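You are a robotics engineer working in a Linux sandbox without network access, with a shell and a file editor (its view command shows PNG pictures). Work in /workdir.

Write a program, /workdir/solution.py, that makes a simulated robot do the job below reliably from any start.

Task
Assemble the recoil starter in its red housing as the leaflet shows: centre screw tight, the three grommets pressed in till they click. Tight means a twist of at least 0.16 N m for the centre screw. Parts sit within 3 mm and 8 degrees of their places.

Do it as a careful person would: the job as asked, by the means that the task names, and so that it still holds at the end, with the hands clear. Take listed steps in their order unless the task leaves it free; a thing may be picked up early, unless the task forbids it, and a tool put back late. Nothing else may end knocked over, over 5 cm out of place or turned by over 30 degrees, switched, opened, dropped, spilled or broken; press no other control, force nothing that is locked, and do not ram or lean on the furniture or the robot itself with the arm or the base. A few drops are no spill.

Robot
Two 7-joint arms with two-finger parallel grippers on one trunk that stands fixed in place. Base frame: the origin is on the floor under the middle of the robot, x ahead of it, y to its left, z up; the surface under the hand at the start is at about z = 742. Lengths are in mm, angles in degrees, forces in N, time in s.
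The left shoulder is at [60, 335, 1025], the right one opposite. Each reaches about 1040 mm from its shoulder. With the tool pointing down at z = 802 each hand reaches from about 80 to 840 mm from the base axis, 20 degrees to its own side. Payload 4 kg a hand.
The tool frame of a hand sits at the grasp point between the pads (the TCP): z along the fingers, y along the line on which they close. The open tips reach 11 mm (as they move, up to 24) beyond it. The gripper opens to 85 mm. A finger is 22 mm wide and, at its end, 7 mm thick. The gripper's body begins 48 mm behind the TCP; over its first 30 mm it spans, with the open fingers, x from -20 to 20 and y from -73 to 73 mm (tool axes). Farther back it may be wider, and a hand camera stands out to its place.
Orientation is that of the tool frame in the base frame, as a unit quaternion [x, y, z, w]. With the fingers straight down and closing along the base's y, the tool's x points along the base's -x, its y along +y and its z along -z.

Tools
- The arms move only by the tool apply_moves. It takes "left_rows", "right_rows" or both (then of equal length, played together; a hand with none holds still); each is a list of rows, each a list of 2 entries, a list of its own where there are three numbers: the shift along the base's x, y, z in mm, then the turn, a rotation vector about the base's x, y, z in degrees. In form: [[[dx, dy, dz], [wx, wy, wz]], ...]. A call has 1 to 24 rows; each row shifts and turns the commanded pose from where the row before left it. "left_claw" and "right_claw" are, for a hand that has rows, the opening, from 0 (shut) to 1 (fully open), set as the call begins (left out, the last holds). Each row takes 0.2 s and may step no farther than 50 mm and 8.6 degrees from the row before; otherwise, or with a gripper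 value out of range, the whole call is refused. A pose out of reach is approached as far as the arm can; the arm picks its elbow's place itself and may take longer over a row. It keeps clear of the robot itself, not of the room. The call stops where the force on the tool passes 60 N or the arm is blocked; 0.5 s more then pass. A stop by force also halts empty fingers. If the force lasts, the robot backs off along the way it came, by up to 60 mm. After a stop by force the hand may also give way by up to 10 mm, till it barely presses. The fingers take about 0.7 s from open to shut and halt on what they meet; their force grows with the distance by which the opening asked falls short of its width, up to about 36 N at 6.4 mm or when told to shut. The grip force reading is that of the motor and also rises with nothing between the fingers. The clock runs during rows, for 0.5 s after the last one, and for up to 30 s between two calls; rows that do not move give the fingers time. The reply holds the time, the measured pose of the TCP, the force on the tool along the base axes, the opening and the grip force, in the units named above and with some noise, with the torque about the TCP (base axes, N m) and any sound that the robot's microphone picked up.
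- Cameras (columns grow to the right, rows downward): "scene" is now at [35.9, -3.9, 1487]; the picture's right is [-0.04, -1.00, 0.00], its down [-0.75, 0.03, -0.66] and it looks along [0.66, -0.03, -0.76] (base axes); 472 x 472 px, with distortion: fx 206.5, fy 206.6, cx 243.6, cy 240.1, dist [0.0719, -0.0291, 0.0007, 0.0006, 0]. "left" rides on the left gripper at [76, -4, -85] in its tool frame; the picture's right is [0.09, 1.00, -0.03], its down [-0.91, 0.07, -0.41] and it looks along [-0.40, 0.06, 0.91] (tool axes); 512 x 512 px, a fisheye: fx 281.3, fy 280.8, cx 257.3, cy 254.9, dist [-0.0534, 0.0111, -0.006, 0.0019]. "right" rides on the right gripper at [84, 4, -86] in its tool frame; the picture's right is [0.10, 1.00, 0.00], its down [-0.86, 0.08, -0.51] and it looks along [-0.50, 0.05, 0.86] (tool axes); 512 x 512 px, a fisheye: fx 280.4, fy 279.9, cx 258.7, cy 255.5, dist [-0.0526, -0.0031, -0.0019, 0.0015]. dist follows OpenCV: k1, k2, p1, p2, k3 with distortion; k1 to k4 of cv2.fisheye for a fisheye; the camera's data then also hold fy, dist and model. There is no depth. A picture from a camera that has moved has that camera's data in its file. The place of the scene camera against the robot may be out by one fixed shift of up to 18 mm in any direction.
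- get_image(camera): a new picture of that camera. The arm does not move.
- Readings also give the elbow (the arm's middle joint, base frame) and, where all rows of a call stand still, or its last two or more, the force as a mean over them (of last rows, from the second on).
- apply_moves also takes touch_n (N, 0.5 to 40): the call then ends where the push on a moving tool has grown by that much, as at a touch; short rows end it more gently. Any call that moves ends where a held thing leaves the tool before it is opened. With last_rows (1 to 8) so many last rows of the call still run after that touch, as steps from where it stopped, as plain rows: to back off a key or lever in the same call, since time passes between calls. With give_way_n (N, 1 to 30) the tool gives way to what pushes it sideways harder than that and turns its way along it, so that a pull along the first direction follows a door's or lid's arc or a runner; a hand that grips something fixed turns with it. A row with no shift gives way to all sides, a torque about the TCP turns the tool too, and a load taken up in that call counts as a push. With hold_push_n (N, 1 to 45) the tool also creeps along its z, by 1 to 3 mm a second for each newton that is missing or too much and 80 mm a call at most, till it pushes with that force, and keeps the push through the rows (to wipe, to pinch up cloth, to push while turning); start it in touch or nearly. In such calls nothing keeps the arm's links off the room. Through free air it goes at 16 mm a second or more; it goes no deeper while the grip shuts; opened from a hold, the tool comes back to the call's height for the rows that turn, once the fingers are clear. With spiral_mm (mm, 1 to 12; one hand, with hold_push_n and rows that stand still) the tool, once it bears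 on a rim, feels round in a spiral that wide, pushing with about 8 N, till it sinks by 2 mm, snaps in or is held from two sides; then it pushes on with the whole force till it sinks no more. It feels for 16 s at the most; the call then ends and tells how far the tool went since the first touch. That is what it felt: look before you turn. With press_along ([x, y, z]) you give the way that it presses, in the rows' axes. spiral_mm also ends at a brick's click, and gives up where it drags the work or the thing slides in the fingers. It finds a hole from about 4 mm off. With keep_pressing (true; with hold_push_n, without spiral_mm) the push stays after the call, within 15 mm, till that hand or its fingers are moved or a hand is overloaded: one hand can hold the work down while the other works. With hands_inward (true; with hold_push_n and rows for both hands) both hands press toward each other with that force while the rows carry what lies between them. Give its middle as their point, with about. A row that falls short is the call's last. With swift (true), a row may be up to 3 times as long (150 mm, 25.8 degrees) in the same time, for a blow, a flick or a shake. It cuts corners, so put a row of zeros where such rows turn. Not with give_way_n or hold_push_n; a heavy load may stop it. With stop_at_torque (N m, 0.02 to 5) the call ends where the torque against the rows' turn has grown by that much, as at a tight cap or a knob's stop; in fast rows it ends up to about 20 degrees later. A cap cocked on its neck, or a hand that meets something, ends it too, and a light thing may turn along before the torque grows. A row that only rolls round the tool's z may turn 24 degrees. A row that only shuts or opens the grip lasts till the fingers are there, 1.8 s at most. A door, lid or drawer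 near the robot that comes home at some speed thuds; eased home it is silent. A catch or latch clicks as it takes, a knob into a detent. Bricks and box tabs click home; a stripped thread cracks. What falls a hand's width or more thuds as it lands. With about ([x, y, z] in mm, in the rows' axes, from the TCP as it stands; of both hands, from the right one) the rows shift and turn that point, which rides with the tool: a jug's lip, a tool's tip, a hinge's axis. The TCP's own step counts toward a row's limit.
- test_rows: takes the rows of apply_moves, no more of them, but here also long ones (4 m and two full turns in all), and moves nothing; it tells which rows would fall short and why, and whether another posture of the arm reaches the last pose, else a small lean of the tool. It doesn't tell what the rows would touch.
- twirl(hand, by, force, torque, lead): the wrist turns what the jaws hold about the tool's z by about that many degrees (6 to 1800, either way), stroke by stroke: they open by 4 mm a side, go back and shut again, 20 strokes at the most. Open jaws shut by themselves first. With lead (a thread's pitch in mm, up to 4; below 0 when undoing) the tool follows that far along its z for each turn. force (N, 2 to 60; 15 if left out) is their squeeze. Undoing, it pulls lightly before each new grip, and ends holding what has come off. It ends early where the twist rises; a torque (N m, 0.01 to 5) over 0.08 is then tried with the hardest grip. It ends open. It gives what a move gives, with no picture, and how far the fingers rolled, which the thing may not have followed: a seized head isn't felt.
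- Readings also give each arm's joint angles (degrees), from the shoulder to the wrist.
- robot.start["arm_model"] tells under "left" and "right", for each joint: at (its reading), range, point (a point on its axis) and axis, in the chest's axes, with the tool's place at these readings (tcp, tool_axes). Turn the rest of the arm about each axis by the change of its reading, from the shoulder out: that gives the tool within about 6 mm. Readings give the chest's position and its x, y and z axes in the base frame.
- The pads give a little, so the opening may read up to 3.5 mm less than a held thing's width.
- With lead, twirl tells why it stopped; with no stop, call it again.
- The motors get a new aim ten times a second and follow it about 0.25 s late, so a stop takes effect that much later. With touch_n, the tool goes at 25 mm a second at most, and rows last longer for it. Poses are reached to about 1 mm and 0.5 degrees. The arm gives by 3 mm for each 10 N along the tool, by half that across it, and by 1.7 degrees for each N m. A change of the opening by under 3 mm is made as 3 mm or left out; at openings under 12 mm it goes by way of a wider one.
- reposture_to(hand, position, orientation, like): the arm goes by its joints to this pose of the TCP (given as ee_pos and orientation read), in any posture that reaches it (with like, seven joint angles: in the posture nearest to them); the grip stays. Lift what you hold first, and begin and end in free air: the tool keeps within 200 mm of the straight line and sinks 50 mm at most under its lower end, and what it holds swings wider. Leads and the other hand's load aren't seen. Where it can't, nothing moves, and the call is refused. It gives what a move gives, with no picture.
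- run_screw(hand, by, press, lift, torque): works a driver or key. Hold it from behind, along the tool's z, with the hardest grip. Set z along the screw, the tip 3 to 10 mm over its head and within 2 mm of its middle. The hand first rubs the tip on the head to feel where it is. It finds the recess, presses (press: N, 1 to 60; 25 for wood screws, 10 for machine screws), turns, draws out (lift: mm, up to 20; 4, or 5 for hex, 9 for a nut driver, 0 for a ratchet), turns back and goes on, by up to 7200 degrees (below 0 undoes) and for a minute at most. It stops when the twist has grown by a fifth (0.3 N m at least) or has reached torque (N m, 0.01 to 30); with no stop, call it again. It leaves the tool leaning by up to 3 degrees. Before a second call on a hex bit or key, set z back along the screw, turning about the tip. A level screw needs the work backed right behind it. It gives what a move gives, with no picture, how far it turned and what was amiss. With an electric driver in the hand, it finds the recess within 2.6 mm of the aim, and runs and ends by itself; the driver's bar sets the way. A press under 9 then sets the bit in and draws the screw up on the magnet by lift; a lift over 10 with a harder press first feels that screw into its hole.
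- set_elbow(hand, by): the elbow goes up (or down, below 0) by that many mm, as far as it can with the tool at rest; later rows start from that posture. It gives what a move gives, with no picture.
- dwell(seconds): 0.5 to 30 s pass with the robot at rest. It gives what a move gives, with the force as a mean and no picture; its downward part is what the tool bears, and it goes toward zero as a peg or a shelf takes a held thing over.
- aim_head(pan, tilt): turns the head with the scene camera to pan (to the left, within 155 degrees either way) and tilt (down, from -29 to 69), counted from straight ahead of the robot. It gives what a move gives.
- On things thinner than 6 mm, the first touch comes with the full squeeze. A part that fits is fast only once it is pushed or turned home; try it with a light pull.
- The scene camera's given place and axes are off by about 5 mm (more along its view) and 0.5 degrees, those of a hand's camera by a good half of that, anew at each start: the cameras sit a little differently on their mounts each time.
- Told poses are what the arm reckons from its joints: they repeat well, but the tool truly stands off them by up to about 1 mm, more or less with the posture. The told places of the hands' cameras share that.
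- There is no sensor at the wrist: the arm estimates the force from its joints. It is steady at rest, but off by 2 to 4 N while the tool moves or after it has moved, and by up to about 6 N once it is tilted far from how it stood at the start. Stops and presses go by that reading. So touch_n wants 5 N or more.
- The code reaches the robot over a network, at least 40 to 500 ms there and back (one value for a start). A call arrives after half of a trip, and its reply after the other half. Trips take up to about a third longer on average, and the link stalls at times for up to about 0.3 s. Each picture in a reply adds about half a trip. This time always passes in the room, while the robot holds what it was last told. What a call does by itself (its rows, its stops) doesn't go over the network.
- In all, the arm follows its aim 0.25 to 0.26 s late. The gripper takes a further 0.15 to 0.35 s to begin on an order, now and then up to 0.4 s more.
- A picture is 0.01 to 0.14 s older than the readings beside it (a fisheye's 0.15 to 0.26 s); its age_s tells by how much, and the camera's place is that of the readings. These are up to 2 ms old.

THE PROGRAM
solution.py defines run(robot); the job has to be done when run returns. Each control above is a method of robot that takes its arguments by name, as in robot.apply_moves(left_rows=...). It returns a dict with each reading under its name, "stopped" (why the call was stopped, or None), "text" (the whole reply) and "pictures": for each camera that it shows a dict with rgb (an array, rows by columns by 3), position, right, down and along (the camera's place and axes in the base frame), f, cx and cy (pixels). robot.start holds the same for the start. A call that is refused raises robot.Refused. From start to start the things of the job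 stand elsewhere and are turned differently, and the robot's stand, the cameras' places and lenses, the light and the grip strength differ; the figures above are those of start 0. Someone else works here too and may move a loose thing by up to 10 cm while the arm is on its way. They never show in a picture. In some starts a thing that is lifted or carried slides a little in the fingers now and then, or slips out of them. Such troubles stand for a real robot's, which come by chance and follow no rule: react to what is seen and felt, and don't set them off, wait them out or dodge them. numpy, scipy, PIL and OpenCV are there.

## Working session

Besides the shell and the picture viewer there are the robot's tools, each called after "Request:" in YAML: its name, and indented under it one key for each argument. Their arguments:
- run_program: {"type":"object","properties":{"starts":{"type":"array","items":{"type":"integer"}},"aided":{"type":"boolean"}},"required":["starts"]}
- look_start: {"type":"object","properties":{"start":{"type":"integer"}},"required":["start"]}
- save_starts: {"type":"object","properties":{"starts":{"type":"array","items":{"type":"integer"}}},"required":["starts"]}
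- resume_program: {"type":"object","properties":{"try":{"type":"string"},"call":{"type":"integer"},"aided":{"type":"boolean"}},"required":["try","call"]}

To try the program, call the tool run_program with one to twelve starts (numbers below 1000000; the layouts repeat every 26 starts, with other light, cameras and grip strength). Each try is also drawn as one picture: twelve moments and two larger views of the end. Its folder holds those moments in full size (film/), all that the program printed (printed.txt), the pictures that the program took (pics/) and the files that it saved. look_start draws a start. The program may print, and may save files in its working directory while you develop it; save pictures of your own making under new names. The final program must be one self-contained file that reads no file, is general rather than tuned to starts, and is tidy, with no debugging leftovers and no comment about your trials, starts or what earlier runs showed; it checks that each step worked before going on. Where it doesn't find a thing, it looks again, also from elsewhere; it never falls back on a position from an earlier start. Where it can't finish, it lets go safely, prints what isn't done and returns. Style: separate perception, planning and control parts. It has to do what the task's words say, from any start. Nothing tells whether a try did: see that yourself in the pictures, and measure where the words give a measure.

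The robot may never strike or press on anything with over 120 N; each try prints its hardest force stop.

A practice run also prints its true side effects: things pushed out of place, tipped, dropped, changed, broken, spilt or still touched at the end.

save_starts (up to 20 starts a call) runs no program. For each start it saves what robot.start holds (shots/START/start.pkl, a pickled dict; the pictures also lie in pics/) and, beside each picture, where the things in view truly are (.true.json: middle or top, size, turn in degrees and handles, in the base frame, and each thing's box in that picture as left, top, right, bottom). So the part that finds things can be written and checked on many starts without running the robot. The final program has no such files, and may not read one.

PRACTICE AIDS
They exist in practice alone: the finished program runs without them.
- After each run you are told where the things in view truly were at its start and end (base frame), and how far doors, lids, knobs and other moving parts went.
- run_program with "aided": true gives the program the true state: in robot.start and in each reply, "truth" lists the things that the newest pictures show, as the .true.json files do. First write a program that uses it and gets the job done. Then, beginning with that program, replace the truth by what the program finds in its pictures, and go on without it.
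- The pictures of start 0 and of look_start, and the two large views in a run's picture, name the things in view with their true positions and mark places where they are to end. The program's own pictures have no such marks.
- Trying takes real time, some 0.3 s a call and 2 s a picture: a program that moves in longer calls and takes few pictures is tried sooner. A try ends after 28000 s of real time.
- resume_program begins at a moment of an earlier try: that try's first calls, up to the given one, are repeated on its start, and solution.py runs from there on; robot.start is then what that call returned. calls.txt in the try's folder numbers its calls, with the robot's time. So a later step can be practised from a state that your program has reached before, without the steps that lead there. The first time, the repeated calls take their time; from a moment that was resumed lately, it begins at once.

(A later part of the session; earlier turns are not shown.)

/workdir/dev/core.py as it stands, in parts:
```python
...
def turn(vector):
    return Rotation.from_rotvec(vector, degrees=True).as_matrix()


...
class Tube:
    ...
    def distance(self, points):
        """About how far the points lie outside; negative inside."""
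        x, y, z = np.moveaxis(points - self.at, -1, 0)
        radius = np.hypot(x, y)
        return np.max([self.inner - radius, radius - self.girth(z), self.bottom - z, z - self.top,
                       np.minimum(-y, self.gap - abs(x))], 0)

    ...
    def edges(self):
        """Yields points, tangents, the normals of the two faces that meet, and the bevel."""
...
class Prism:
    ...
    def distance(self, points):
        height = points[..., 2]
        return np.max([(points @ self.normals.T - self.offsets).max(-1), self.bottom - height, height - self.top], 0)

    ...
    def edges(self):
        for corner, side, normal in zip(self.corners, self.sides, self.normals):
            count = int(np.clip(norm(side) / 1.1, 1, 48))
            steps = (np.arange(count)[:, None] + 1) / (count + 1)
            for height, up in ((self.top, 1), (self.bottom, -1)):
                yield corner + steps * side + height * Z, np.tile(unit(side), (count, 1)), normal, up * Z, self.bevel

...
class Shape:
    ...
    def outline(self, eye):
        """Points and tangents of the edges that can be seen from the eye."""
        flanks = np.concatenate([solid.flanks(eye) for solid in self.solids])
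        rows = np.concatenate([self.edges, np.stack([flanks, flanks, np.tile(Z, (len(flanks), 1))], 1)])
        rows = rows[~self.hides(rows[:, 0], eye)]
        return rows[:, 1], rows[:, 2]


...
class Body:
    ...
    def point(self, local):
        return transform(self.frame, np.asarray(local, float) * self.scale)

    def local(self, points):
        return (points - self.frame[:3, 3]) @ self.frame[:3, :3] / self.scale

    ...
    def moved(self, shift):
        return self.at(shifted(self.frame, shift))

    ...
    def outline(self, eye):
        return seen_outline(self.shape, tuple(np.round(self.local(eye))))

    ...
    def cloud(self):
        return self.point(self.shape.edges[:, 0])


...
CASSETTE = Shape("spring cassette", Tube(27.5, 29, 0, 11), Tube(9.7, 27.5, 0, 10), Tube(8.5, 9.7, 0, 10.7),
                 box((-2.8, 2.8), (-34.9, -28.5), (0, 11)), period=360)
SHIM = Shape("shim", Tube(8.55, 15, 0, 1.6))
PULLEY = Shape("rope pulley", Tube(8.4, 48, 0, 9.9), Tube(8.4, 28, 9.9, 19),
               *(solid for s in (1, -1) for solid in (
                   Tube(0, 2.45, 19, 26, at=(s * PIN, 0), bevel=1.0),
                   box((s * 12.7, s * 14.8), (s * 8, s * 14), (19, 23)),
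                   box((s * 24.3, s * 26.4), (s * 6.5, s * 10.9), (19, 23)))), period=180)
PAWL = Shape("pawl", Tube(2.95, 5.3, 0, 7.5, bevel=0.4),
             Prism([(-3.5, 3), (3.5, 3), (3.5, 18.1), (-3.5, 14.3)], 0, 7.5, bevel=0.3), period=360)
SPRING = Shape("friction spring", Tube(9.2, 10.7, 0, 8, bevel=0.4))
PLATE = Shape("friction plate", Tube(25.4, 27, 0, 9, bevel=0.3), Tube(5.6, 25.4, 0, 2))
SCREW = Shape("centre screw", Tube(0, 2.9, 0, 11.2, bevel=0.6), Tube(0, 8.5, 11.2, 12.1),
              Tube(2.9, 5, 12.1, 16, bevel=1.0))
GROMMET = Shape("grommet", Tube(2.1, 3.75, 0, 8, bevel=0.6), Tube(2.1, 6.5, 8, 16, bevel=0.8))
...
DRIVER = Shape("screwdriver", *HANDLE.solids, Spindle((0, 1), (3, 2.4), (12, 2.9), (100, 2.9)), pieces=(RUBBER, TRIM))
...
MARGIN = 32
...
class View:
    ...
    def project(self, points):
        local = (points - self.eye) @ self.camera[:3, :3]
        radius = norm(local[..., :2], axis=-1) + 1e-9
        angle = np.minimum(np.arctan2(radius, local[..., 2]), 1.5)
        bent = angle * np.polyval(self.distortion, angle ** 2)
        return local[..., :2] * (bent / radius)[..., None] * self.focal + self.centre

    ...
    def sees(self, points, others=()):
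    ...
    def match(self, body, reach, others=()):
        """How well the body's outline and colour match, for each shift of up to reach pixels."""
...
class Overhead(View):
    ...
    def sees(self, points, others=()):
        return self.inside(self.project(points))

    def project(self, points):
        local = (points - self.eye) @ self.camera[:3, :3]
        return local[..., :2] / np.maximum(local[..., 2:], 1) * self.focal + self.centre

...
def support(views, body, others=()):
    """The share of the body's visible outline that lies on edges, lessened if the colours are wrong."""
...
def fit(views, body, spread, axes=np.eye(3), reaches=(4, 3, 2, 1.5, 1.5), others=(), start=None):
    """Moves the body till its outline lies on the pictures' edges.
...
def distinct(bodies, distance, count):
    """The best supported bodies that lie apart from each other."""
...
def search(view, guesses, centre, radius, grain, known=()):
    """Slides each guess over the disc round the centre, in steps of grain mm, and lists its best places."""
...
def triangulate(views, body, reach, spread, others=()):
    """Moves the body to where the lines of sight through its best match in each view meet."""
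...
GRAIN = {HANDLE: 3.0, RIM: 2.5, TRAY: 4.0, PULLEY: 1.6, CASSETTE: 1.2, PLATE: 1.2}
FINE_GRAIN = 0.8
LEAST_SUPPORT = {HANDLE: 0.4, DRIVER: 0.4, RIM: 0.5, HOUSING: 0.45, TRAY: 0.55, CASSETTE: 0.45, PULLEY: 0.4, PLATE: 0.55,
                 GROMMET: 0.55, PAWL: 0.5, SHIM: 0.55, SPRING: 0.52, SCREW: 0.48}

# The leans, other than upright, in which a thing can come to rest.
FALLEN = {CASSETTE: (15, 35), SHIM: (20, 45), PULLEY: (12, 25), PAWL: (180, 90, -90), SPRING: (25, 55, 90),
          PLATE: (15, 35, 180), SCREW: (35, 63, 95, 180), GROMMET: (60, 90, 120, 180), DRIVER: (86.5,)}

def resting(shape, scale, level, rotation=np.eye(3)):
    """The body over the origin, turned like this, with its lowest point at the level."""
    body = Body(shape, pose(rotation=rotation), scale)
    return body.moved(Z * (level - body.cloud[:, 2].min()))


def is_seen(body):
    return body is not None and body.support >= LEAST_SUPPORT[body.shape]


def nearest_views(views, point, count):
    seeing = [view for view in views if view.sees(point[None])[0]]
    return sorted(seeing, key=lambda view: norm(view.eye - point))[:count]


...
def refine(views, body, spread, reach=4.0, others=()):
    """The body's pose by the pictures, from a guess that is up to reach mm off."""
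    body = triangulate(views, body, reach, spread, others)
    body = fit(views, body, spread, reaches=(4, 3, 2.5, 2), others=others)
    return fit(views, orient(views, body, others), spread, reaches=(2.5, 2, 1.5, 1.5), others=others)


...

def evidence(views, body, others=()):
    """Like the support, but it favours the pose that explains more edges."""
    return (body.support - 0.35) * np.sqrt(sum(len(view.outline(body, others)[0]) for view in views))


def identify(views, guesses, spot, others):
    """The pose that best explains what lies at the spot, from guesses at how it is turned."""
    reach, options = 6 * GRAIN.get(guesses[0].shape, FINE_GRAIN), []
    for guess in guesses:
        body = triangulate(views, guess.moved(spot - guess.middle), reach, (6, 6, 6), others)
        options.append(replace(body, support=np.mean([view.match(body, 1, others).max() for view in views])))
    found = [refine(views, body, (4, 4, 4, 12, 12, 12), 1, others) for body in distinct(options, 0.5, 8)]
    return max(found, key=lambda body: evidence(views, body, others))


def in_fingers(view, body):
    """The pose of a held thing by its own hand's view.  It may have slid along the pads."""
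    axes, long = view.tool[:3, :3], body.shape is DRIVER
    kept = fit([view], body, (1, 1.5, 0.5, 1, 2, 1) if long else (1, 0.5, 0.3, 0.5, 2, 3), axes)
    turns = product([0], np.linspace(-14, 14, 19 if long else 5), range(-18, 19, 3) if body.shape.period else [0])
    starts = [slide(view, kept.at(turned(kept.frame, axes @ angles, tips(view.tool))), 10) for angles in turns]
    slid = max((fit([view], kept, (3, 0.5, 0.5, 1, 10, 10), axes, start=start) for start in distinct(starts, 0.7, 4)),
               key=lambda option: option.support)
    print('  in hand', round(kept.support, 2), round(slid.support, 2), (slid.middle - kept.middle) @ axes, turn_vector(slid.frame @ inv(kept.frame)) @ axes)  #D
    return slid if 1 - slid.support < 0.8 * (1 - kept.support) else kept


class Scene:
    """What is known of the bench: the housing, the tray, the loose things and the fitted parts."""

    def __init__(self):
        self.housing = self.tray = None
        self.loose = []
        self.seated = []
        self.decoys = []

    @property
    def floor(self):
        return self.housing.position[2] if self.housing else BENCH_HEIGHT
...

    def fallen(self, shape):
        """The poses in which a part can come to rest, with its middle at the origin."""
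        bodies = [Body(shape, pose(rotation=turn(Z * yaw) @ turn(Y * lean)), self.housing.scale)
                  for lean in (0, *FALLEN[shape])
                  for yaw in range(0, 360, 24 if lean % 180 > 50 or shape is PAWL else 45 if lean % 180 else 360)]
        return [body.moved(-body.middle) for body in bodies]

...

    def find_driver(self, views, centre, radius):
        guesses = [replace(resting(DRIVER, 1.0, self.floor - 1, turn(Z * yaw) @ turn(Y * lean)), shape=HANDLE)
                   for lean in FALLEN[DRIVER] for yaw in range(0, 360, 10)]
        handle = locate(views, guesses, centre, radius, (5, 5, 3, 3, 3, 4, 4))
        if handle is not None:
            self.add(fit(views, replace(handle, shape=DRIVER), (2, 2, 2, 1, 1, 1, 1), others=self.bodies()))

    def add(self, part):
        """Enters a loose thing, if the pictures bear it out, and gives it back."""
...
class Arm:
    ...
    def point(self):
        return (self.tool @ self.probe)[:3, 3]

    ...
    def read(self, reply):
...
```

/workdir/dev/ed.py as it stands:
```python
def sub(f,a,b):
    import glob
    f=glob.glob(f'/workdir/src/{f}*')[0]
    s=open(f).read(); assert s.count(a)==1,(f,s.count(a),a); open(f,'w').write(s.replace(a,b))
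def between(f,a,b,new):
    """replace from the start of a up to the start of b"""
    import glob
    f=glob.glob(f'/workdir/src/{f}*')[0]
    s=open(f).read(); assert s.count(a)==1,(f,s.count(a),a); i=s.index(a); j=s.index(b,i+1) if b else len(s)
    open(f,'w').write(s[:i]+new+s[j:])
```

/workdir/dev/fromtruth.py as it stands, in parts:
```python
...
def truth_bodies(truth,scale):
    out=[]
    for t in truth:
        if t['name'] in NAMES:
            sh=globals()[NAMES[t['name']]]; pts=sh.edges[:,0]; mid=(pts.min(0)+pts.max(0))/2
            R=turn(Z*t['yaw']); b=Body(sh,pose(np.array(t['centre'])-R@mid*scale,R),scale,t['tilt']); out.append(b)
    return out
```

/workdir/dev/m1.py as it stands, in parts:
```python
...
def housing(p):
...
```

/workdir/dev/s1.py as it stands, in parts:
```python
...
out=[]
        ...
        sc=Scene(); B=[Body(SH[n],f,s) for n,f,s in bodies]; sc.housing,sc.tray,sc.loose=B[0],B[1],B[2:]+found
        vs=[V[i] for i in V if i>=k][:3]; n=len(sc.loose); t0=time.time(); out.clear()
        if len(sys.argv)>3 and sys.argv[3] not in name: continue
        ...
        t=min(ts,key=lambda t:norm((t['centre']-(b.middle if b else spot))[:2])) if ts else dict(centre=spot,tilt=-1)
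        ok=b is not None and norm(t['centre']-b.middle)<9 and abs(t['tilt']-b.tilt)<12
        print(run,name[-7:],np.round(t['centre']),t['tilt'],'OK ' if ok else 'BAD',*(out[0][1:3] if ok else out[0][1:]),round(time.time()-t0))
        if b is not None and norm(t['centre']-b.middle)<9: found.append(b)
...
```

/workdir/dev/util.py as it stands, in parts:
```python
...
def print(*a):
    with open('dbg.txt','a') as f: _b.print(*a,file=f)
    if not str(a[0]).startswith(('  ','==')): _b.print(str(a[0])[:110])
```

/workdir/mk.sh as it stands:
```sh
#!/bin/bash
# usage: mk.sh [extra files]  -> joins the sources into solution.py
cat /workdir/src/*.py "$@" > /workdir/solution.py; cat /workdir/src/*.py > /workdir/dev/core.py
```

View /tmp/a.png

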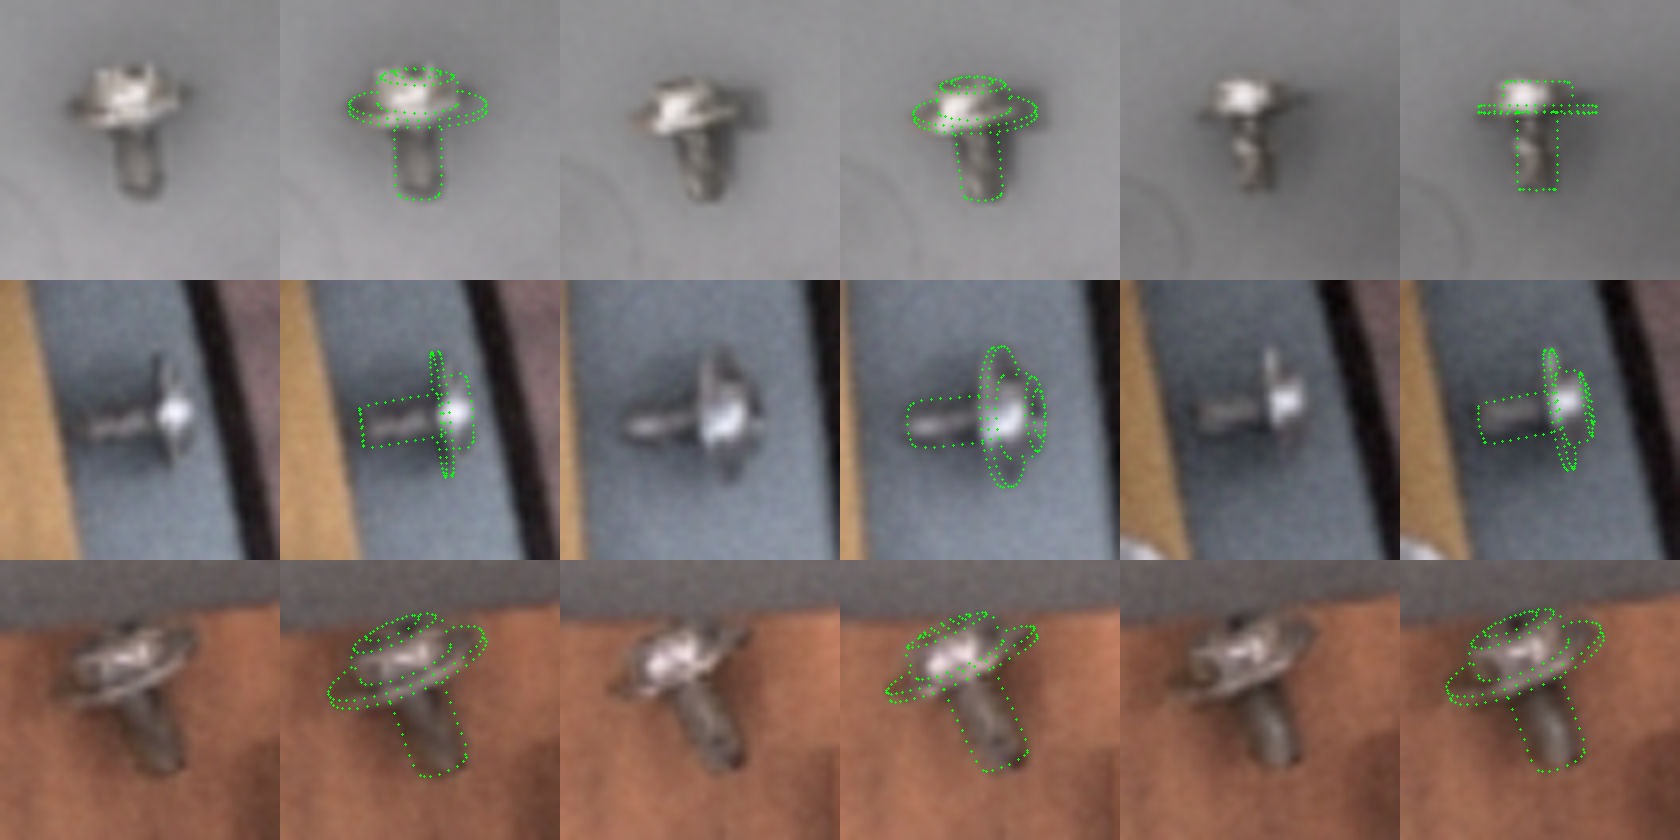

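```bash
cd /workdir && PYTHONPATH=dev python - <<'E'
from ed import *
between('25','# The leans, other','def resting','''# The leans in which a thing rests on a level face, and those in which it may rest against something.
STABLE = {CASSETTE: (0,), SHIM: (0,), PULLEY: (0,), PAWL: (0, 180, 86, -86), SPRING: (0, 90), PLATE: (0, 180),
          SCREW: (0, 63, 180), GROMMET: (0, 90, 180), DRIVER: (86.5,)}
PROPPED = {CASSETTE: (15, 35), SHIM: (20, 45), PULLEY: (12, 25), PAWL: (0, 180, 90, -90), SPRING: (25, 55),
           PLATE: (15, 35), SCREW: (35, 95, 145), GROMMET: (30, 65, 120)}


''')
sub('25','''    return body is not None and body.support >= LEAST_SUPPORT[body.shape]
''','''    """Tells whether the pictures bear the body out.  On its side, a small part shows fainter edges."""
    if body is None:
        return False
    allowance = {SCREW: 0.55, GROMMET: 0.8}.get(body.shape, 1) if 50 < body.tilt < 130 else 1
    return body.support >= allowance * LEAST_SUPPORT[body.shape]
''')
between('25','def evidence(','def in_fingers(','''def evidence(views, body, others=()):
    """Like the support, but it favours the pose that explains more edges."""
    return (body.support - 0.2) * np.sqrt(sum(len(view.outline(body, others)[0]) for view in views))


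def identify(views, guesses, spread, others):
    """The pose that best explains the pictures, from guesses at how a thing is turned where it lies."""
    reach, options = 7 * GRAIN.get(guesses[0].shape, FINE_GRAIN), []
    for guess in guesses:
        body = triangulate(views, guess, reach, spread, others)
        options.append(replace(body, support=np.mean([view.match(body, 1, others).max() for view in views])))
    found = [refine(views, body, spread, 1, others) for body in distinct(options, 0.5, 7)]
    return max(found, key=lambda body: evidence(views, body, others))


def changes(views, earlier, centre, radius, count):
    """The spots, level with the centre, where all the views show edges and the earlier ones showed none."""
    steps = np.arange(-radius, radius, 1.0)
    points = centre + np.stack(np.meshgrid(steps, steps, [0]), -1)[:, :, 0]

    def edginess(view):
        strength = cv2.remap(abs(view.edge_directions), (view.project(points) + MARGIN).astype(np.float32), None, 1)
        seen = view.sees(points.reshape(-1, 3)).reshape(strength.shape)
        return np.where(seen, cv2.GaussianBlur(strength, (0, 0), 4), np.nan)

    now, before = (np.array([edginess(view) for view in group]) for group in (views, earlier))
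    change = np.nan_to_num(np.fmin.reduce(now) - 1.5 * np.fmin.reduce(before)) * (np.isfinite(now).sum(0) > 1)
    peaks = change * (change == cv2.dilate(change, np.ones((17, 17))))
    return list(points.reshape(-1, 3)[np.argsort(-peaks, axis=None)[:count]])


''')
between('25','    def fallen(','    def find_driver','''    def level_under(self, point):
        """The height of the uppermost known face under a point."""
        plumb = point * (1, 1, 0) + np.arange(self.floor, point[2], 0.5)[:, None] * Z
        inside = np.any([body.shape.distance(body.local(plumb)) < 0 for body in self.bodies()], 0)
        return plumb[inside, 2].max(initial=self.floor)

    def fallen(self, shape, leans, spot):
        """The part at this spot, with each of these leans in each direction."""
        level = self.level_under(spot + 5 * Z)
        bodies = [resting(shape, self.housing.scale, level, turn(Z * yaw) @ turn(Y * lean)) for lean in leans
                  for yaw in range(0, 360, 20 if lean % 180 > 50 or shape is PAWL else 45 if lean % 180 else 360)]
        return [body.moved((spot - body.middle) * (1, 1, 0)) for body in bodies]

    def identify(self, views, shape, spot):
        """How the part lies at this spot: in a stable pose, unless another one fits clearly better."""
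        others = self.bodies()
        stable = identify(views, self.fallen(shape, STABLE[shape], spot), (5, 5, 1, 0.2, 0.2, 10), others)
        propped = identify(views, [guess.moved(spot - guess.middle) for guess in self.fallen(shape, PROPPED[shape], spot)],
                           (5, 5, 5, 12, 12, 12), others)
        return propped if propped.support > max(stable.support + 0.1, LEAST_SUPPORT[shape]) else stable

    def novelty(self, views, part):
        """How much better the views bear the part out than those of the survey; zero if it cannot lie there."""
        others = self.bodies()
        gap = min(part.cloud[:, 2].min() - self.floor, *(body.shape.distance(body.local(part.cloud)).min() for body in others))
        second = sorted(support([view], part, others) for view in views)[-2]
        taken = any(norm(body.middle - part.middle) < 7 for body in (*self.loose, *self.decoys))
        if abs(gap) > 4 or second < 0.6 * part.support or taken or not is_seen(part):
            return 0.0
        if any(norm(body.middle - part.middle) < body.shape.radius + 8 for body in self.surveyed):
            return part.support - 0.15
        earlier = refine(nearest_views(self.record, part.middle, 3), part, (1.5, 1.5, 1.5, 0, 0, 0), 2, others)
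        return part.support - earlier.support

    def find_stray(self, views, shape, centre, radius):
        """Looks for a part that may lie any way up, on the bench, on the tray or in the housing."""
        grain, others = GRAIN.get(shape, FINE_GRAIN), self.bodies()
        known = [*self.loose, *self.decoys, *(part for part in self.fitted if part.shape is shape)]
        areas = [(np.append(centre[:2], self.floor + 10), radius)]
        if norm((self.housing.position - centre)[:2]) < radius + 60:
            areas.append((self.housing.point(Z * (38 if len(self.seated) > 2 else 22)), 70))
        rough = []
        for (middle, extent), view in product(areas, views):
            guesses = self.fallen(shape, {*STABLE[shape], PROPPED[shape][0]}, middle)
            rough += distinct(search(view, [guess.moved(middle - guess.middle) for guess in guesses],
                                     middle, extent, grain, known), 3 * grain, 12)
        rough = [fit(views, triangulate(views, body, 7 * grain, (6, 6, 12), others), (4, 4, 4, 8, 8, 8),
                     reaches=(3, 2, 1.5), others=others) for body in rough]
        spots = changes(views, self.record, *areas[0], 3) if shape is SCREW else []
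        most = len(spots) + 3
        for body in sorted(rough, key=lambda body: -evidence(views, body, others)):
            if len(spots) < most and all(norm(body.middle - spot) > 10 * grain for spot in spots):
                spots.append(body.middle)
        found = [self.identify(views, shape, spot) for spot in spots]
        print('  stray', *[(*b.middle.round().astype(int).tolist(), round(b.tilt), round(float(b.support), 2), round(float(self.novelty(views, b)), 2)) for b in found])  #D
        novelty, part = max(((self.novelty(views, part), part) for part in found), key=lambda pair: pair[0])
        if novelty > 0.2:
            self.add(part)

''')
sub('25','for lean in FALLEN[DRIVER]','for lean in STABLE[DRIVER]')
sub('25','''        self.decoys = []
''','''        self.decoys = []
        self.record = []
        self.surveyed = []
''')
E
./mk.sh; cd dev; python - <<'E'
s=open('s1.py').read()
s=s.replace("        vs=[V[i]","        sc.record=list(V.values())[:9]; sc.surveyed=truth_bodies(log[0][2]['truth'],1)[1:]\n        vs=[V[i]")
s=s.replace("*(out[0][1:3] if ok else out[0][1:])","*(sorted(out[0][1:],key=lambda o:-o[-1])[:2] if ok else out[0][1:])").replace("abs(t['tilt']-b.tilt)<12","abs(t['tilt']%(180 if 'n spring' in name else 360)-b.tilt)<12")
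open('s1.py','w').write(s)
E
export OMP_NUM_THREADS=1 OPENBLAS_NUM_THREADS=1; (python s1.py a 1,2 > /tmp/sa.txt 2>&1 & python s1.py b 7,8 > /tmp/sb.txt 2>&1; wait); cat /tmp/sa.txt /tmp/sb.txt | tr -d ','
```

```text
1 grommet [588.  -3. 746.] 90 OK  (587 -4 745 90 0.56 0.56) (587 -4 745 90 0.55 0.55) 15
1 grommet [552. -64. 755.] 90 OK  (551 -64 755 90 0.64 0.64) (558 12 742 90 0.29 0.0) 13
1 grommet [517. -17. 746.] 90 OK  (516 -17 745 90 0.57 0.57) (536 1 747 90 0.25 0.0) 13
1 e screw [634.  30. 745.] 63 BAD (586 -7 753 0 0.27 0.0) (513 -20 734 142 0.55 0.0) (550 -63 759 0 0.29 0.0) (690 -58 753 63 0.37 0.22) (591 30 745 63 0.29 0.12) (702 57 745 63 0.22 0.0) 22
1  spring [568. -56. 753.] 180 OK  (568 -57 753 0 0.74 0.64) (476 53 750 90 0.25 0.0) 14
1 pawl [649.  71. 743.] 0 OK  (653 75 743 0 0.77 0.77) (643 68 743 86 0.54 0.54) 25
1 pawl [539.  -9. 743.] 180 BAD (542 -4 744 180 0.48 0.0) (585 45 744 0 0.3 0.0) (603 -36 745 86 0.37 0.0) 26
1 n plate [518.  83. 761.] 34 OK  (518 82 761 33 0.73 0.67) (584 -6 753 180 0.16 0.0) 11
1 assette [530. 208. 745.] 0 OK  (532 210 745 0 0.78 0.76) (556 -33 741 40 0.59 0.0) 13
1  pulley [574. 179. 759.] 9 OK  (574 178 759 9 0.74 0.7) (575 158 751 0 0.12 0.0) 33
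2 grommet [ 504. -171.  755.] 0 OK  (504 -171 756 0 0.77 0.72) (525 -257 743 90 0.21 0.0) 13
2 grommet [537. -88. 746.] 0 OK  (537 -88 745 0 0.76 0.75) (588 -75 749 180 0.22 0.0) 14
2 grommet [ 505. -137.  754.] 90 OK  (505 -138 753 90 0.55 0.4) (538 -88 745 0 0.77 0.0) 15
2 e screw [609. -83. 746.] 180 OK  (608 -83 745 180 0.81 0.76) (608 -83 745 180 0.81 0.75) 31
2  spring [572. -58. 748.] 14 BAD (572 -59 746 0 0.66 0.59) (528 -100 755 90 0.36 0.0) (684 -112 752 90 0.4 0.0) 16
2 pawl [622. -91. 741.] 180 OK  (619 -96 742 180 0.58 0.55) (623 -34 740 86 0.64 0.19) 30
2 pawl [589. -60. 750.] 57 BAD (520 -94 742 78 0.65 0.53) (552 -96 743 82 0.58 0.41) (616 16 744 86 0.27 0.0) 26
2 n plate [540.  95. 742.] 0 OK  (540 95 740 0 0.65 0.65) (470 170 744 180 0.4 0.0) 10
2 assette [525.  48. 748.] 10 OK  (528 49 748 11 0.61 0.56) (600 -73 744 0 0.15 0.0) 15
7 grommet [545.  -1. 739.] 180 OK  (545 -2 739 180 0.79 0.79) (545 -2 739 180 0.78 0.78) 14
7 grommet [553. -12. 738.] 90 OK  (552 -13 738 90 0.68 0.68) (593 25 739 90 0.28 0.0) 13
7 grommet [ 488. -100.  739.] 180 OK  (488 -101 740 180 0.78 0.78) (488 -101 740 180 0.78 0.78) 11
7 e screw [633.  42. 743.] 0 OK  (633 41 743 0 0.76 0.73) (592 23 750 0 0.56 0.39) 22
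7  spring [605. -36. 837.] -1 BAD (597 -56 745 0 0.74 0.74) (568 93 742 90 0.31 0.0) (563 -65 763 90 0.3 0.0) 14
7 pawl [671.  19. 736.] 90 OK  (666 14 734 86 0.66 0.66) (666 14 734 86 0.66 0.66) 27
7 pawl [624. -60. 753.] 151 OK  (618 -59 753 154 0.87 0.72) (665 45 736 86 0.62 0.15) 27
7 assette [536. 161. 737.] 0 OK  (540 162 737 0 0.78 0.74) (599 21 730 0 0.09 0.0) 13
7  pulley [656. 217. 744.] 0 OK  (657 216 744 0 0.63 0.59) (564 39 744 0 0.08 0.0) 33
8 grommet [ 464. -100.  737.] 90 OK  (464 -100 737 90 0.57 0.57) (464 -100 737 90 0.57 0.57) 13
8 grommet [566. -36. 737.] 90 OK  (566 -36 737 90 0.46 0.3) (504 -135 748 0 0.86 0.0) 14
8 grommet [472. -83. 737.] 90 OK  (471 -83 737 90 0.64 0.64) (471 -86 737 90 0.46 0.46) 13
8 e screw [ 643. -216.  736.] 63 BAD (630 -37 736 63 0.28 0.26) (640 -223 744 63 0.4 0.0) (566 -36 734 135 0.49 0.0) (622 -45 737 63 0.28 0.26) (691 -108 744 63 0.37 0.22) (659 -231 728 63 0.44 0.0) 22
8  spring [598. -46. 735.] 0 OK  (598 -46 735 0 0.58 0.56) (482 -99 742 90 0.61 0.0) 16
8 pawl [625. -34. 735.] 90 OK  (630 -38 734 86 0.69 0.69) (630 -38 734 86 0.68 0.67) 28
8 n plate [524. 130. 735.] 0 OK  (525 130 732 0 0.73 0.73) (483 182 738 180 0.6 0.0) 10
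8  pulley [630. 145. 743.] 0 OK  (629 145 744 0 0.74 0.59) (527 131 742 0 0.21 0.0) 30
```

```bash
cd /workdir && wc -l src/* && cat mk.sh && cat src/50_task.py
```

```text
  373 src/10_geometry.py
  293 src/20_vision.py
  322 src/25_scene.py
  339 src/30_planning.py
  182 src/40_control.py
  438 src/50_task.py
 1947 total
#!/bin/bash
# usage: mk.sh [extra files]  -> joins the sources into solution.py
cat /workdir/src/*.py "$@" > /workdir/solution.py; cat /workdir/src/*.py > /workdir/dev/core.py

# =============================================================================
# Control: the job
# =============================================================================

ATTEMPTS = 5
SURVEY = (((550, 300), (650, 200), (570, 80)), ((570, 0), (670, -100), (570, -180)))
PECKS = ((0, 0), (0, 0), (1.1, 0), (-1.1, 0), (0, 0.9), (0, -0.9))
TIGHT = 0.16


class Job:
    def __init__(self, robot):
        self.arms = [Arm(robot, "left"), Arm(robot, "right")]
        self.arm = None
        self.scene = Scene()
        self.last_seen = None
        self.grasp = None

    # ---- Looking ----

    @property
    def clear_height(self):
        return self.scene.floor + (240 if self.arm and self.arm.load and self.arm.load.shape is DRIVER else 82)

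    def park(self, arm):
        arm.travel(pose((420, 380 * arm.reach.sense, 1000), attitude(0)), self.clear_height + 40, FULL_OPENING)

    def use(self, arm):
        if arm is not self.arm:
            self.park(next(other for other in self.arms if other is not arm))
            self.arm = arm
        return arm

    def use_nearest(self, point):
        if self.arm is None or not self.arm.load and point[1] * self.arm.reach.sense < -90:
            self.use(self.arms[int(point[1] < 0)])
        return self.arm

    def look_down(self, point, height, opening=FULL_OPENING):
        """A view with the camera about over the point and the hand this high above the bench."""
        arm = self.arm
        target = pose((min(point[0] + 50, 730), point[1], self.scene.floor + height), attitude(0))
        arm.travel(raised(target, self.clear_height), self.clear_height + 20, None if arm.load else opening)
        return arm.look()

    def look_round(self, point, height):
        """Two views of the point from its left and its right."""
        self.use_nearest(point)
        return [self.look_down(point + side * height * Y, height) for side in (0.35, -0.35)]

    def study(self, near, opening=None):
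        """Two close views of the spot under a pose, ending at that pose."""
        arm, high = self.arm, raised(near, self.clear_height)
        arm.travel(second_viewpoint(arm.reach, high), self.clear_height, opening)
        first = arm.look()
        arm.travel(near, self.clear_height)
        return [first, arm.look()]

    def survey(self, shift=0):
        """Finds the housing, the tray and the parts that lie as they were laid out."""
        scene, views = self.scene, []
        for arm, spots in zip(self.arms, SURVEY):
            self.use(arm)
            views += [self.look_down(np.add(spot, shift), 173, opening) for spot, opening in zip(spots, (55, 70, 85))]
            arm.calibrate(views[-3:])
        if not scene.find_housing(views):
            raise Trouble("the housing was not found")
        scene.loose = []
        scene.find_tray(views[3:])
        wanted = [step.shape for step in (STACK + MOUNTS)[len(scene.seated):]]
        for shape in (PULLEY, CASSETTE, PLATE):
            if shape in wanted:
                scene.find_laid_out(views[:3], shape, (600, 200), 330)
        if scene.tray:
            views = [self.look_down(scene.tray.point(along * Y), 115) for along in (-60, 0, 60)]
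            for shape in (GROMMET, PAWL, SHIM, SPRING, SCREW):
                for _ in range(wanted.count(shape)):
                    scene.find_laid_out(views, shape, scene.tray.position, 130)

    def find(self, shape):
        """The loose things of this shape.  If none is known, looks for one, outward from where it was last seen."""
        scene = self.scene
        start = scene.housing.position if self.last_seen is None else self.last_seen
        pitch = 210 if shape in (DRIVER, PULLEY, CASSETTE, PLATE) else 150
        spots = [start + pitch * np.array([x, y, 0]) for x, y in product((0, 0.8, -0.8), (0, -1, 1))]
        for spot in sorted(spots, key=lambda spot: norm(spot - start)):
            if scene.parts(shape):
                break
            if 380 < spot[0] < 880:
                views = self.look_round(spot, 0.8 * pitch)
                if shape is DRIVER:
                    scene.find_driver(views, spot, 280)
                else:
                    scene.find_stray(views, shape, spot, 0.85 * pitch)
        if not scene.parts(shape):
            raise Trouble(f"the {shape.name} was not found")
        return scene.parts(shape)

    def follow_part(self, views, part):
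        self.last_seen = part.middle
        seen = self.scene.follow_part(views, part)
        if seen is None:
            raise Trouble(f"the {part.shape.name} is no longer where it was")
        return seen

    def follow_housing(self, views):
        """Tells whether the views show the housing about where it was.  If not, finds it anew."""
        scene = self.scene
        if scene.follow_housing(views):
            return True
        for shift in (0 * X, -80 * X, 90 * Y, -90 * Y):
            if scene.find_housing(self.look_round(scene.housing.position + shift, 190)):
                return False
        raise Trouble("the housing was not found")

    # ---- Fitting the parts ----

    def pick(self, step, detour_cost):
        def plan(arm, part):
            return plan_fitting(arm.reach, self.scene, part, step, detour_cost)

        options = [(arm, part, plan(arm, part)) for part in self.find(step.shape) for arm in self.arms]
        arm, part, grasp = min(options, key=lambda o: o[2].cost - o[0].reach.sense * o[1].position[1] / 100)
        if grasp.pick is not None:
            self.use(arm)
            part = self.follow_part(self.study(shifted(grasp.pick, 25 * Z), grasp.opening + 25), part)
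            grasp = plan(arm, part)
        if grasp.pick is None:
            self.scene.loose.remove(part)
            raise Trouble(f"the {step.shape.name} cannot be gripped as it lies")
        print('  grasp', arm.side, round(grasp.cost, 1), *[np.round(np.hstack(arm.reach.split(t))[[0, 1, 3]]) for t in (grasp.pick, grasp.place)], part.local(transform(grasp.pick, Z * tip_reach(grasp.width))), round(grasp.opening - grasp.width), grasp.detour)  #D
        self.grip(part, grasp)

    def grip(self, part, grasp):
        """From just over the part: shuts the fingers on it and lifts it."""
        arm, self.grasp = self.arm, grasp
        pick, hover = arm.reach.leaned(grasp.pick), 24 if part.shape is DRIVER else 14
        self.scene.loose.remove(part)
        arm.travel(shifted(pick, (hover + 7) * Z), self.scene.floor + 45, grasp.opening)
        arm.settle(shifted(pick, hover * Z), 0.5)
        touched = arm.lower(pick[2, 3] - (5 if grasp.bears else 0))
        print('  down', touched, tips(arm.tool) - tips(pick))  #D
        if touched and arm.tool[2, 3] > pick[2, 3] + 2.5:
            raise Trouble(f"the fingers met something over the {part.shape.name}")
        if grasp.bears:
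            arm.press(9)
        arm.wait(6, 0)
        view = arm.look()
        print('  width', round(arm.width - grasp.width, 1))  #D
        if not -3.5 < arm.width - grasp.width < 2.5:
            raise Trouble(f"the fingers missed the {part.shape.name}")
        arm.load = part.carried(inv(view.tool)).moved(-Y * transform(inv(view.tool), tips(pick))[1])
        self.check_load([view])
        arm.lift_off(20)

    def check_load(self, views):
        """Updates the held thing's pose in the fingers by the last of the views."""
        arm, view = self.arm, views[-1]
        if arm.width < self.grasp.width - 6:
            raise Dropped(f"the {arm.load.shape.name} slipped out of the fingers")
        view.held = []
        load = in_fingers(view, arm.load.carried(view.tool)).carried(inv(view.tool))
        print('  load', load.position - arm.load.position, turn_vector(load.frame @ inv(arm.load.frame)), round(load.support, 2), arm.width)  #D
        arm.load = load
        for view in views:
            view.held = [load.carried(view.tool)]

    def insert(self, step):
        arm, scene, lead = self.arm, self.scene, step.lead * self.scene.housing.scale

        def placing():
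            return placing_pose(arm.reach, arm.load, scene.seat(step), self.grasp.place, lead)

        for count, peck in enumerate(PECKS):
            views = self.study(shifted(placing(), (lead + 10) * Z))
            self.check_load(views)
            if not self.follow_housing(views):
                continue
            if step.base is PULLEY:
                scene.follow_pulley(views)
            place = placing()
            aside = turn(Z * arm.reach.split(place)[1]) @ (*peck, 0)
            miss = arm.settle(shifted(place, aside + (lead + 3) * Z), 0.3)
            touched = arm.lower(place[2, 3] - 1.5, step=1.5)
            print('  insert', miss, touched, tips(arm.tool) - tips(place), round(arm.push), 'call', len(arm.robot.log) - 1)  #D
            if arm.tool[2, 3] - place[2, 3] < self.grasp.slack + 1.2 + 0.25 * count:
                return
            arm.lift_off(10)
        raise Trouble(f"the {step.shape.name} does not go in")

    def straighten_pulley(self):
        """Turns the pulley back by the held pawl, if fitting the pawl has turned it."""
        arm, scene = self.arm, self.scene
        arm.lift_off(0.8)
        for _ in range(2):
            yaw = scene.follow_pulley([arm.look()])
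            if abs(yaw) < 2.5:
                break
            arm.move(turned(arm.aim, -yaw * Z, scene.housing.position), step=1, rest=2)

    def inspect(self, step):
        """Tells whether the part of this step is seen in its seat."""
        arm = self.arm
        arm.rise(30, rest=2)
        views = [arm.look()]
        arm.travel(second_viewpoint(arm.reach, raised(arm.aim, self.clear_height)), self.clear_height, FULL_OPENING)
        views.append(arm.look())
        if self.follow_housing(views) and self.scene.sits(views, step):
            return True
        views = self.look_round(self.scene.seat(step).position, 110)
        return self.follow_housing(views) and self.scene.sits(views, step)

    def fit_part(self, step):
        for detour_cost in (35, 70, 105, 140, np.inf):
            self.pick(step, detour_cost)
            if not self.grasp.detour:
                break
            self.put_down(self.grasp.place, self.clear_height)
        self.insert(step)
        if step.base is PULLEY:
            self.straighten_pulley()
        self.arm.release(self.grasp.opening)
        self.last_seen = self.scene.seat(step).position
        if not self.inspect(step):
            raise Trouble(f"the {step.shape.name} does not sit in its place")
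        self.scene.enter(step)

    # ---- The screw ----

    def turns_along(self, angle):
        """Tells whether the housing has followed most of the hand's last turn by this angle."""
        before = self.scene.housing.yaw
        if not self.scene.follow_housing([self.arm.look()]):
            raise Trouble("the housing has moved")
        return wrap(before - self.scene.housing.yaw, 120) > 0.5 * angle

    def run_down(self):
        """Runs the screw down with the fingers, stroke by stroke, till it takes the housing along."""
        scene = self.scene

        def on_flange(arm, height):
            point = scene.housing.point(FLANGE_HOME * Z) + height * Z
            yaw = azimuth(point - arm.reach.shoulder) + (195 if arm.side == "left" else 5)
            return arm.reach.leaned(pose(point + 24 * Z, attitude(yaw)))

        arm = self.use(min(self.arms, key=lambda arm: (round(angle_between(-Z, on_flange(arm, 7)[:3, 2])), arm is not self.arm)))
        heights, opening = [8.0], 10 * scene.housing.scale + 5
        for _ in range(22):
            arm.travel(on_flange(arm, heights[-1] + 12), 0 if len(heights) > 1 else self.clear_height, opening)
            if not self.follow_housing([arm.look()]):
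                raise Trouble("the housing has moved")
            arm.settle(on_flange(arm, heights[-1] + 6), 0.8)
            home = on_flange(arm, 0)[2, 3]
            if not arm.lower(home - 4, step=1.5):
                raise Trouble("the fingers do not meet the screw")
            heights.append(arm.tool[2, 3] - home)
            spot = arm.press(9)
            arm.wait(5, 0)
            print('  stroke', round(heights[-1], 1), arm.width, round(arm.push))  #D
            seated = len(heights) > 6 and max(heights[-5:]) < 1.5 and heights[-5] - heights[-1] < 0.6
            for angle in () if arm.width < 7 else [100] * 2 if heights[-1] > 1.8 else [33] * 6:
                arm.bear(9, spot, angle)
                if angle < 60 and self.turns_along(angle):
                    seated = True
                    break
            arm.release(opening)
            arm.lift_off(10)
            if seated:
                return
        raise Trouble("the screw does not run down")

    def take_driver(self, driver, slant, most_roll):
        arm = self.use(self.arms[0])
        pick = driver_grip(arm.reach, driver, slant, most_roll)
        if pick is not None:
            above = shifted(pick, 45 * Z)
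            arm.travel(shifted(above, (-80, 0, 40)), self.clear_height + 20, DRIVER_OPENING)
            views = [arm.look()]
            arm.travel(above, self.clear_height)
            driver = self.follow_part([*views, arm.look()], driver)
            pick = driver_grip(arm.reach, driver, slant, most_roll + 4)
        if pick is None:
            raise Trouble("the screwdriver is out of reach")
        print('  driver grip', *arm.reach.split(pick), round(arm.reach.spare(pick)), round(driver.scale, 3))  #D
        self.grip(driver, Grasp(0, pick, pick, 32.5 * driver.scale, DRIVER_OPENING))

    def shift_driver(self, driver, target):
        """Takes the screwdriver from above, where the arm reaches farthest, and lays it at the target."""
        self.take_driver(driver, 82, 28)
        spin = wrap(azimuth(target.axis) - azimuth(driver.axis))
        self.put_down(shifted(turned(self.grasp.pick, spin * Z, driver.middle), target.middle - driver.middle),
                      0 if driver.apart(target) < 45 and abs(spin) < 30 else self.scene.floor + 90)

    def fetch_driver(self):
        reach, driver = self.arms[0].reach, self.find(DRIVER)[0]
        handy = handy_place(reach, driver, self.scene.bodies(driver))
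        if handy is None:
            raise Trouble("there is no room to take up the screwdriver")
        if handy.apart(driver) > 0.1:
            print('  shift driver', handy.middle - driver.middle, round(angle_between(handy.axis, driver.axis)))  #D
            self.shift_driver(driver, handy)
            driver = self.find(DRIVER)[0]
        self.take_driver(driver, DRIVER_SLANT, 16)

    def set_tip(self, peck):
        """Stands the screwdriver in the screw's recess, at the beginning of a stroke.  Gives the stroke's length."""
        arm, scene, views = self.arm, self.scene, []
        head = scene.housing.point((FLANGE_HOME + 4) * Z)
        first, last = driving_sweep(arm.reach, arm.load, head)
        for yaw in (first - 70, first):
            arm.travel(driving_pose(arm.load, head + 25 * Z, yaw), 0 if views or arm.held.tilt < 15 else self.clear_height)
            views.append(arm.look())
        self.check_load(views)
        if not self.follow_housing(views):
            return 0
        head = scene.housing.point((FLANGE_HOME + 4) * Z)
        arm.settle(driving_pose(arm.load, head + turn(Z * first) @ (*peck, 4), first), 0.4)
        touched = arm.lower(arm.tool[2, 3] - 14, step=1.5)
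        print('  tip', touched, arm.point - head, round(first), round(last), 'call', len(arm.robot.log) - 1)  #D
        return first - last if touched else 0

    def tighten(self):
        """Turns the screw with the screwdriver till the housing, pressed on the bench, turns along."""
        self.fetch_driver()
        arm = self.arm
        for peck in PECKS:
            sweep = self.set_tip(np.multiply(peck, 2))
            if not sweep:
                continue
            spot, following = arm.press(20), 0
            for _ in range(int(sweep / 8)):
                if arm.wrist_play < 10 or following == 2:
                    break
                arm.bear(20, spot, 8)
                following = following + 1 if self.turns_along(8) else 0
                print('  drive', arm.point - spot, arm.force.round(), round(100 * (arm.torque + np.cross(arm.tool[:3, 3] - arm.point, arm.force) / 1000)[2]))  #D
            arm.lift_off(25)
            if following == 2:
                return
        raise Trouble("the screw does not come tight")

    def return_driver(self):
        self.put_down(self.grasp.pick, self.clear_height)

    # ---- The grommets ----

    def press_grommet(self, step):
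        """Presses a grommet home with shut fingers, while the other hand keeps the housing from tipping."""
        scene = self.scene
        presser, holder = self.arms[::1 if scene.seat(step).position[1] > scene.housing.position[1] else -1]

        def poses():
            return pressing_poses(presser.reach, holder.reach, scene.housing, scene.seat(step))

        self.use(presser)
        if not self.follow_housing([self.look_down(scene.housing.position + side * Y, 120) for side in (40, -40)]):
            raise Trouble("the housing has moved")
        clicked = False
        try:
            for arm, tool in zip((presser, holder), poses()):
                arm.travel(shifted(tool, 14 * Z), self.clear_height, 0)
                arm.settle(shifted(tool, 7 * Z), 1.0)
                print('  over', arm.side, np.round(np.hstack(arm.reach.split(tool))), arm.point - tips(tool))  #D
            for arm, push in ((holder, 22), (presser, 10)):
                if not arm.lower(arm.tool[2, 3] - 12):
                    raise Trouble("the housing has moved")
                spot = arm.press(push)
            for _ in range(14):
                clicked = clicked or "click" in presser.reply["text"]
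                print('  press', presser.point - tips(poses()[0]), presser.force.round(), presser.reply[holder.side + '_contact_force'], extra(presser.reply))  #D
                if clicked or presser.push > 47:
                    break
                presser.bear(51, spot)
        finally:
            for arm in (presser, holder):
                arm.lift_off(25)
            self.park(holder)
        if not clicked:
            print('  NO CLICK')  #D

    # ---- Putting it together ----

    def put_down(self, tool, height):
        """Lays the held thing down with the tool at this pose."""
        arm = self.arm
        arm.travel(shifted(tool, 12 * Z), height)
        arm.lower(tool[2, 3] - 1)
        self.last_seen = arm.held.middle
        arm.release(self.grasp.opening)
        arm.rise(45)

    def recover(self):
        """Empties the hand safely and lifts it clear."""
        arm = self.arm
        try:
            if arm.load and arm.width > 3:
                arm.wait()
                if arm.width > 3:
                    self.put_down(self.grasp.pick, self.clear_height)
        except Trouble as trouble:
            print(f"While putting down: {trouble}.")
        if arm.load:
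            self.last_seen = arm.held.middle
        arm.release(arm.width + 7)
        arm.lift_off(30)

    def attempt(self, name, action, *arguments):
        """Tries an action till it works.  Tells whether it did."""
        self.last_seen = None
        for _ in range(ATTEMPTS):
            print('==', name, len(self.arms[0].robot.log) - 1)  #D
            try:
                action(*arguments)
                return True
            except Trouble as trouble:
                print(f"Trying to {name}: {trouble}.")
                self.recover()
        return False

    def run(self):
        tasks = [("find the parts", self.survey),
                 *((f"fit the {step.shape.name}", self.fit_part, step) for step in STACK),
                 ("run the screw down", self.run_down),
                 ("tighten the screw", self.tighten),
                 ("put the screwdriver back", self.return_driver),
                 *(("fit a grommet", self.fit_part, step) for step in MOUNTS),
                 *(("press a grommet in", self.press_grommet, step) for step in MOUNTS)]
        while tasks and self.attempt(*tasks[0]):
            tasks.pop(0)
        final_views(self)  #D
        for arm in self.arms:
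            self.park(arm)
        print("Not done: " + ", ".join(task[0] for task in tasks) + "." if tasks else "The starter is assembled.")


def run(robot):
    Job(robot).run()
```

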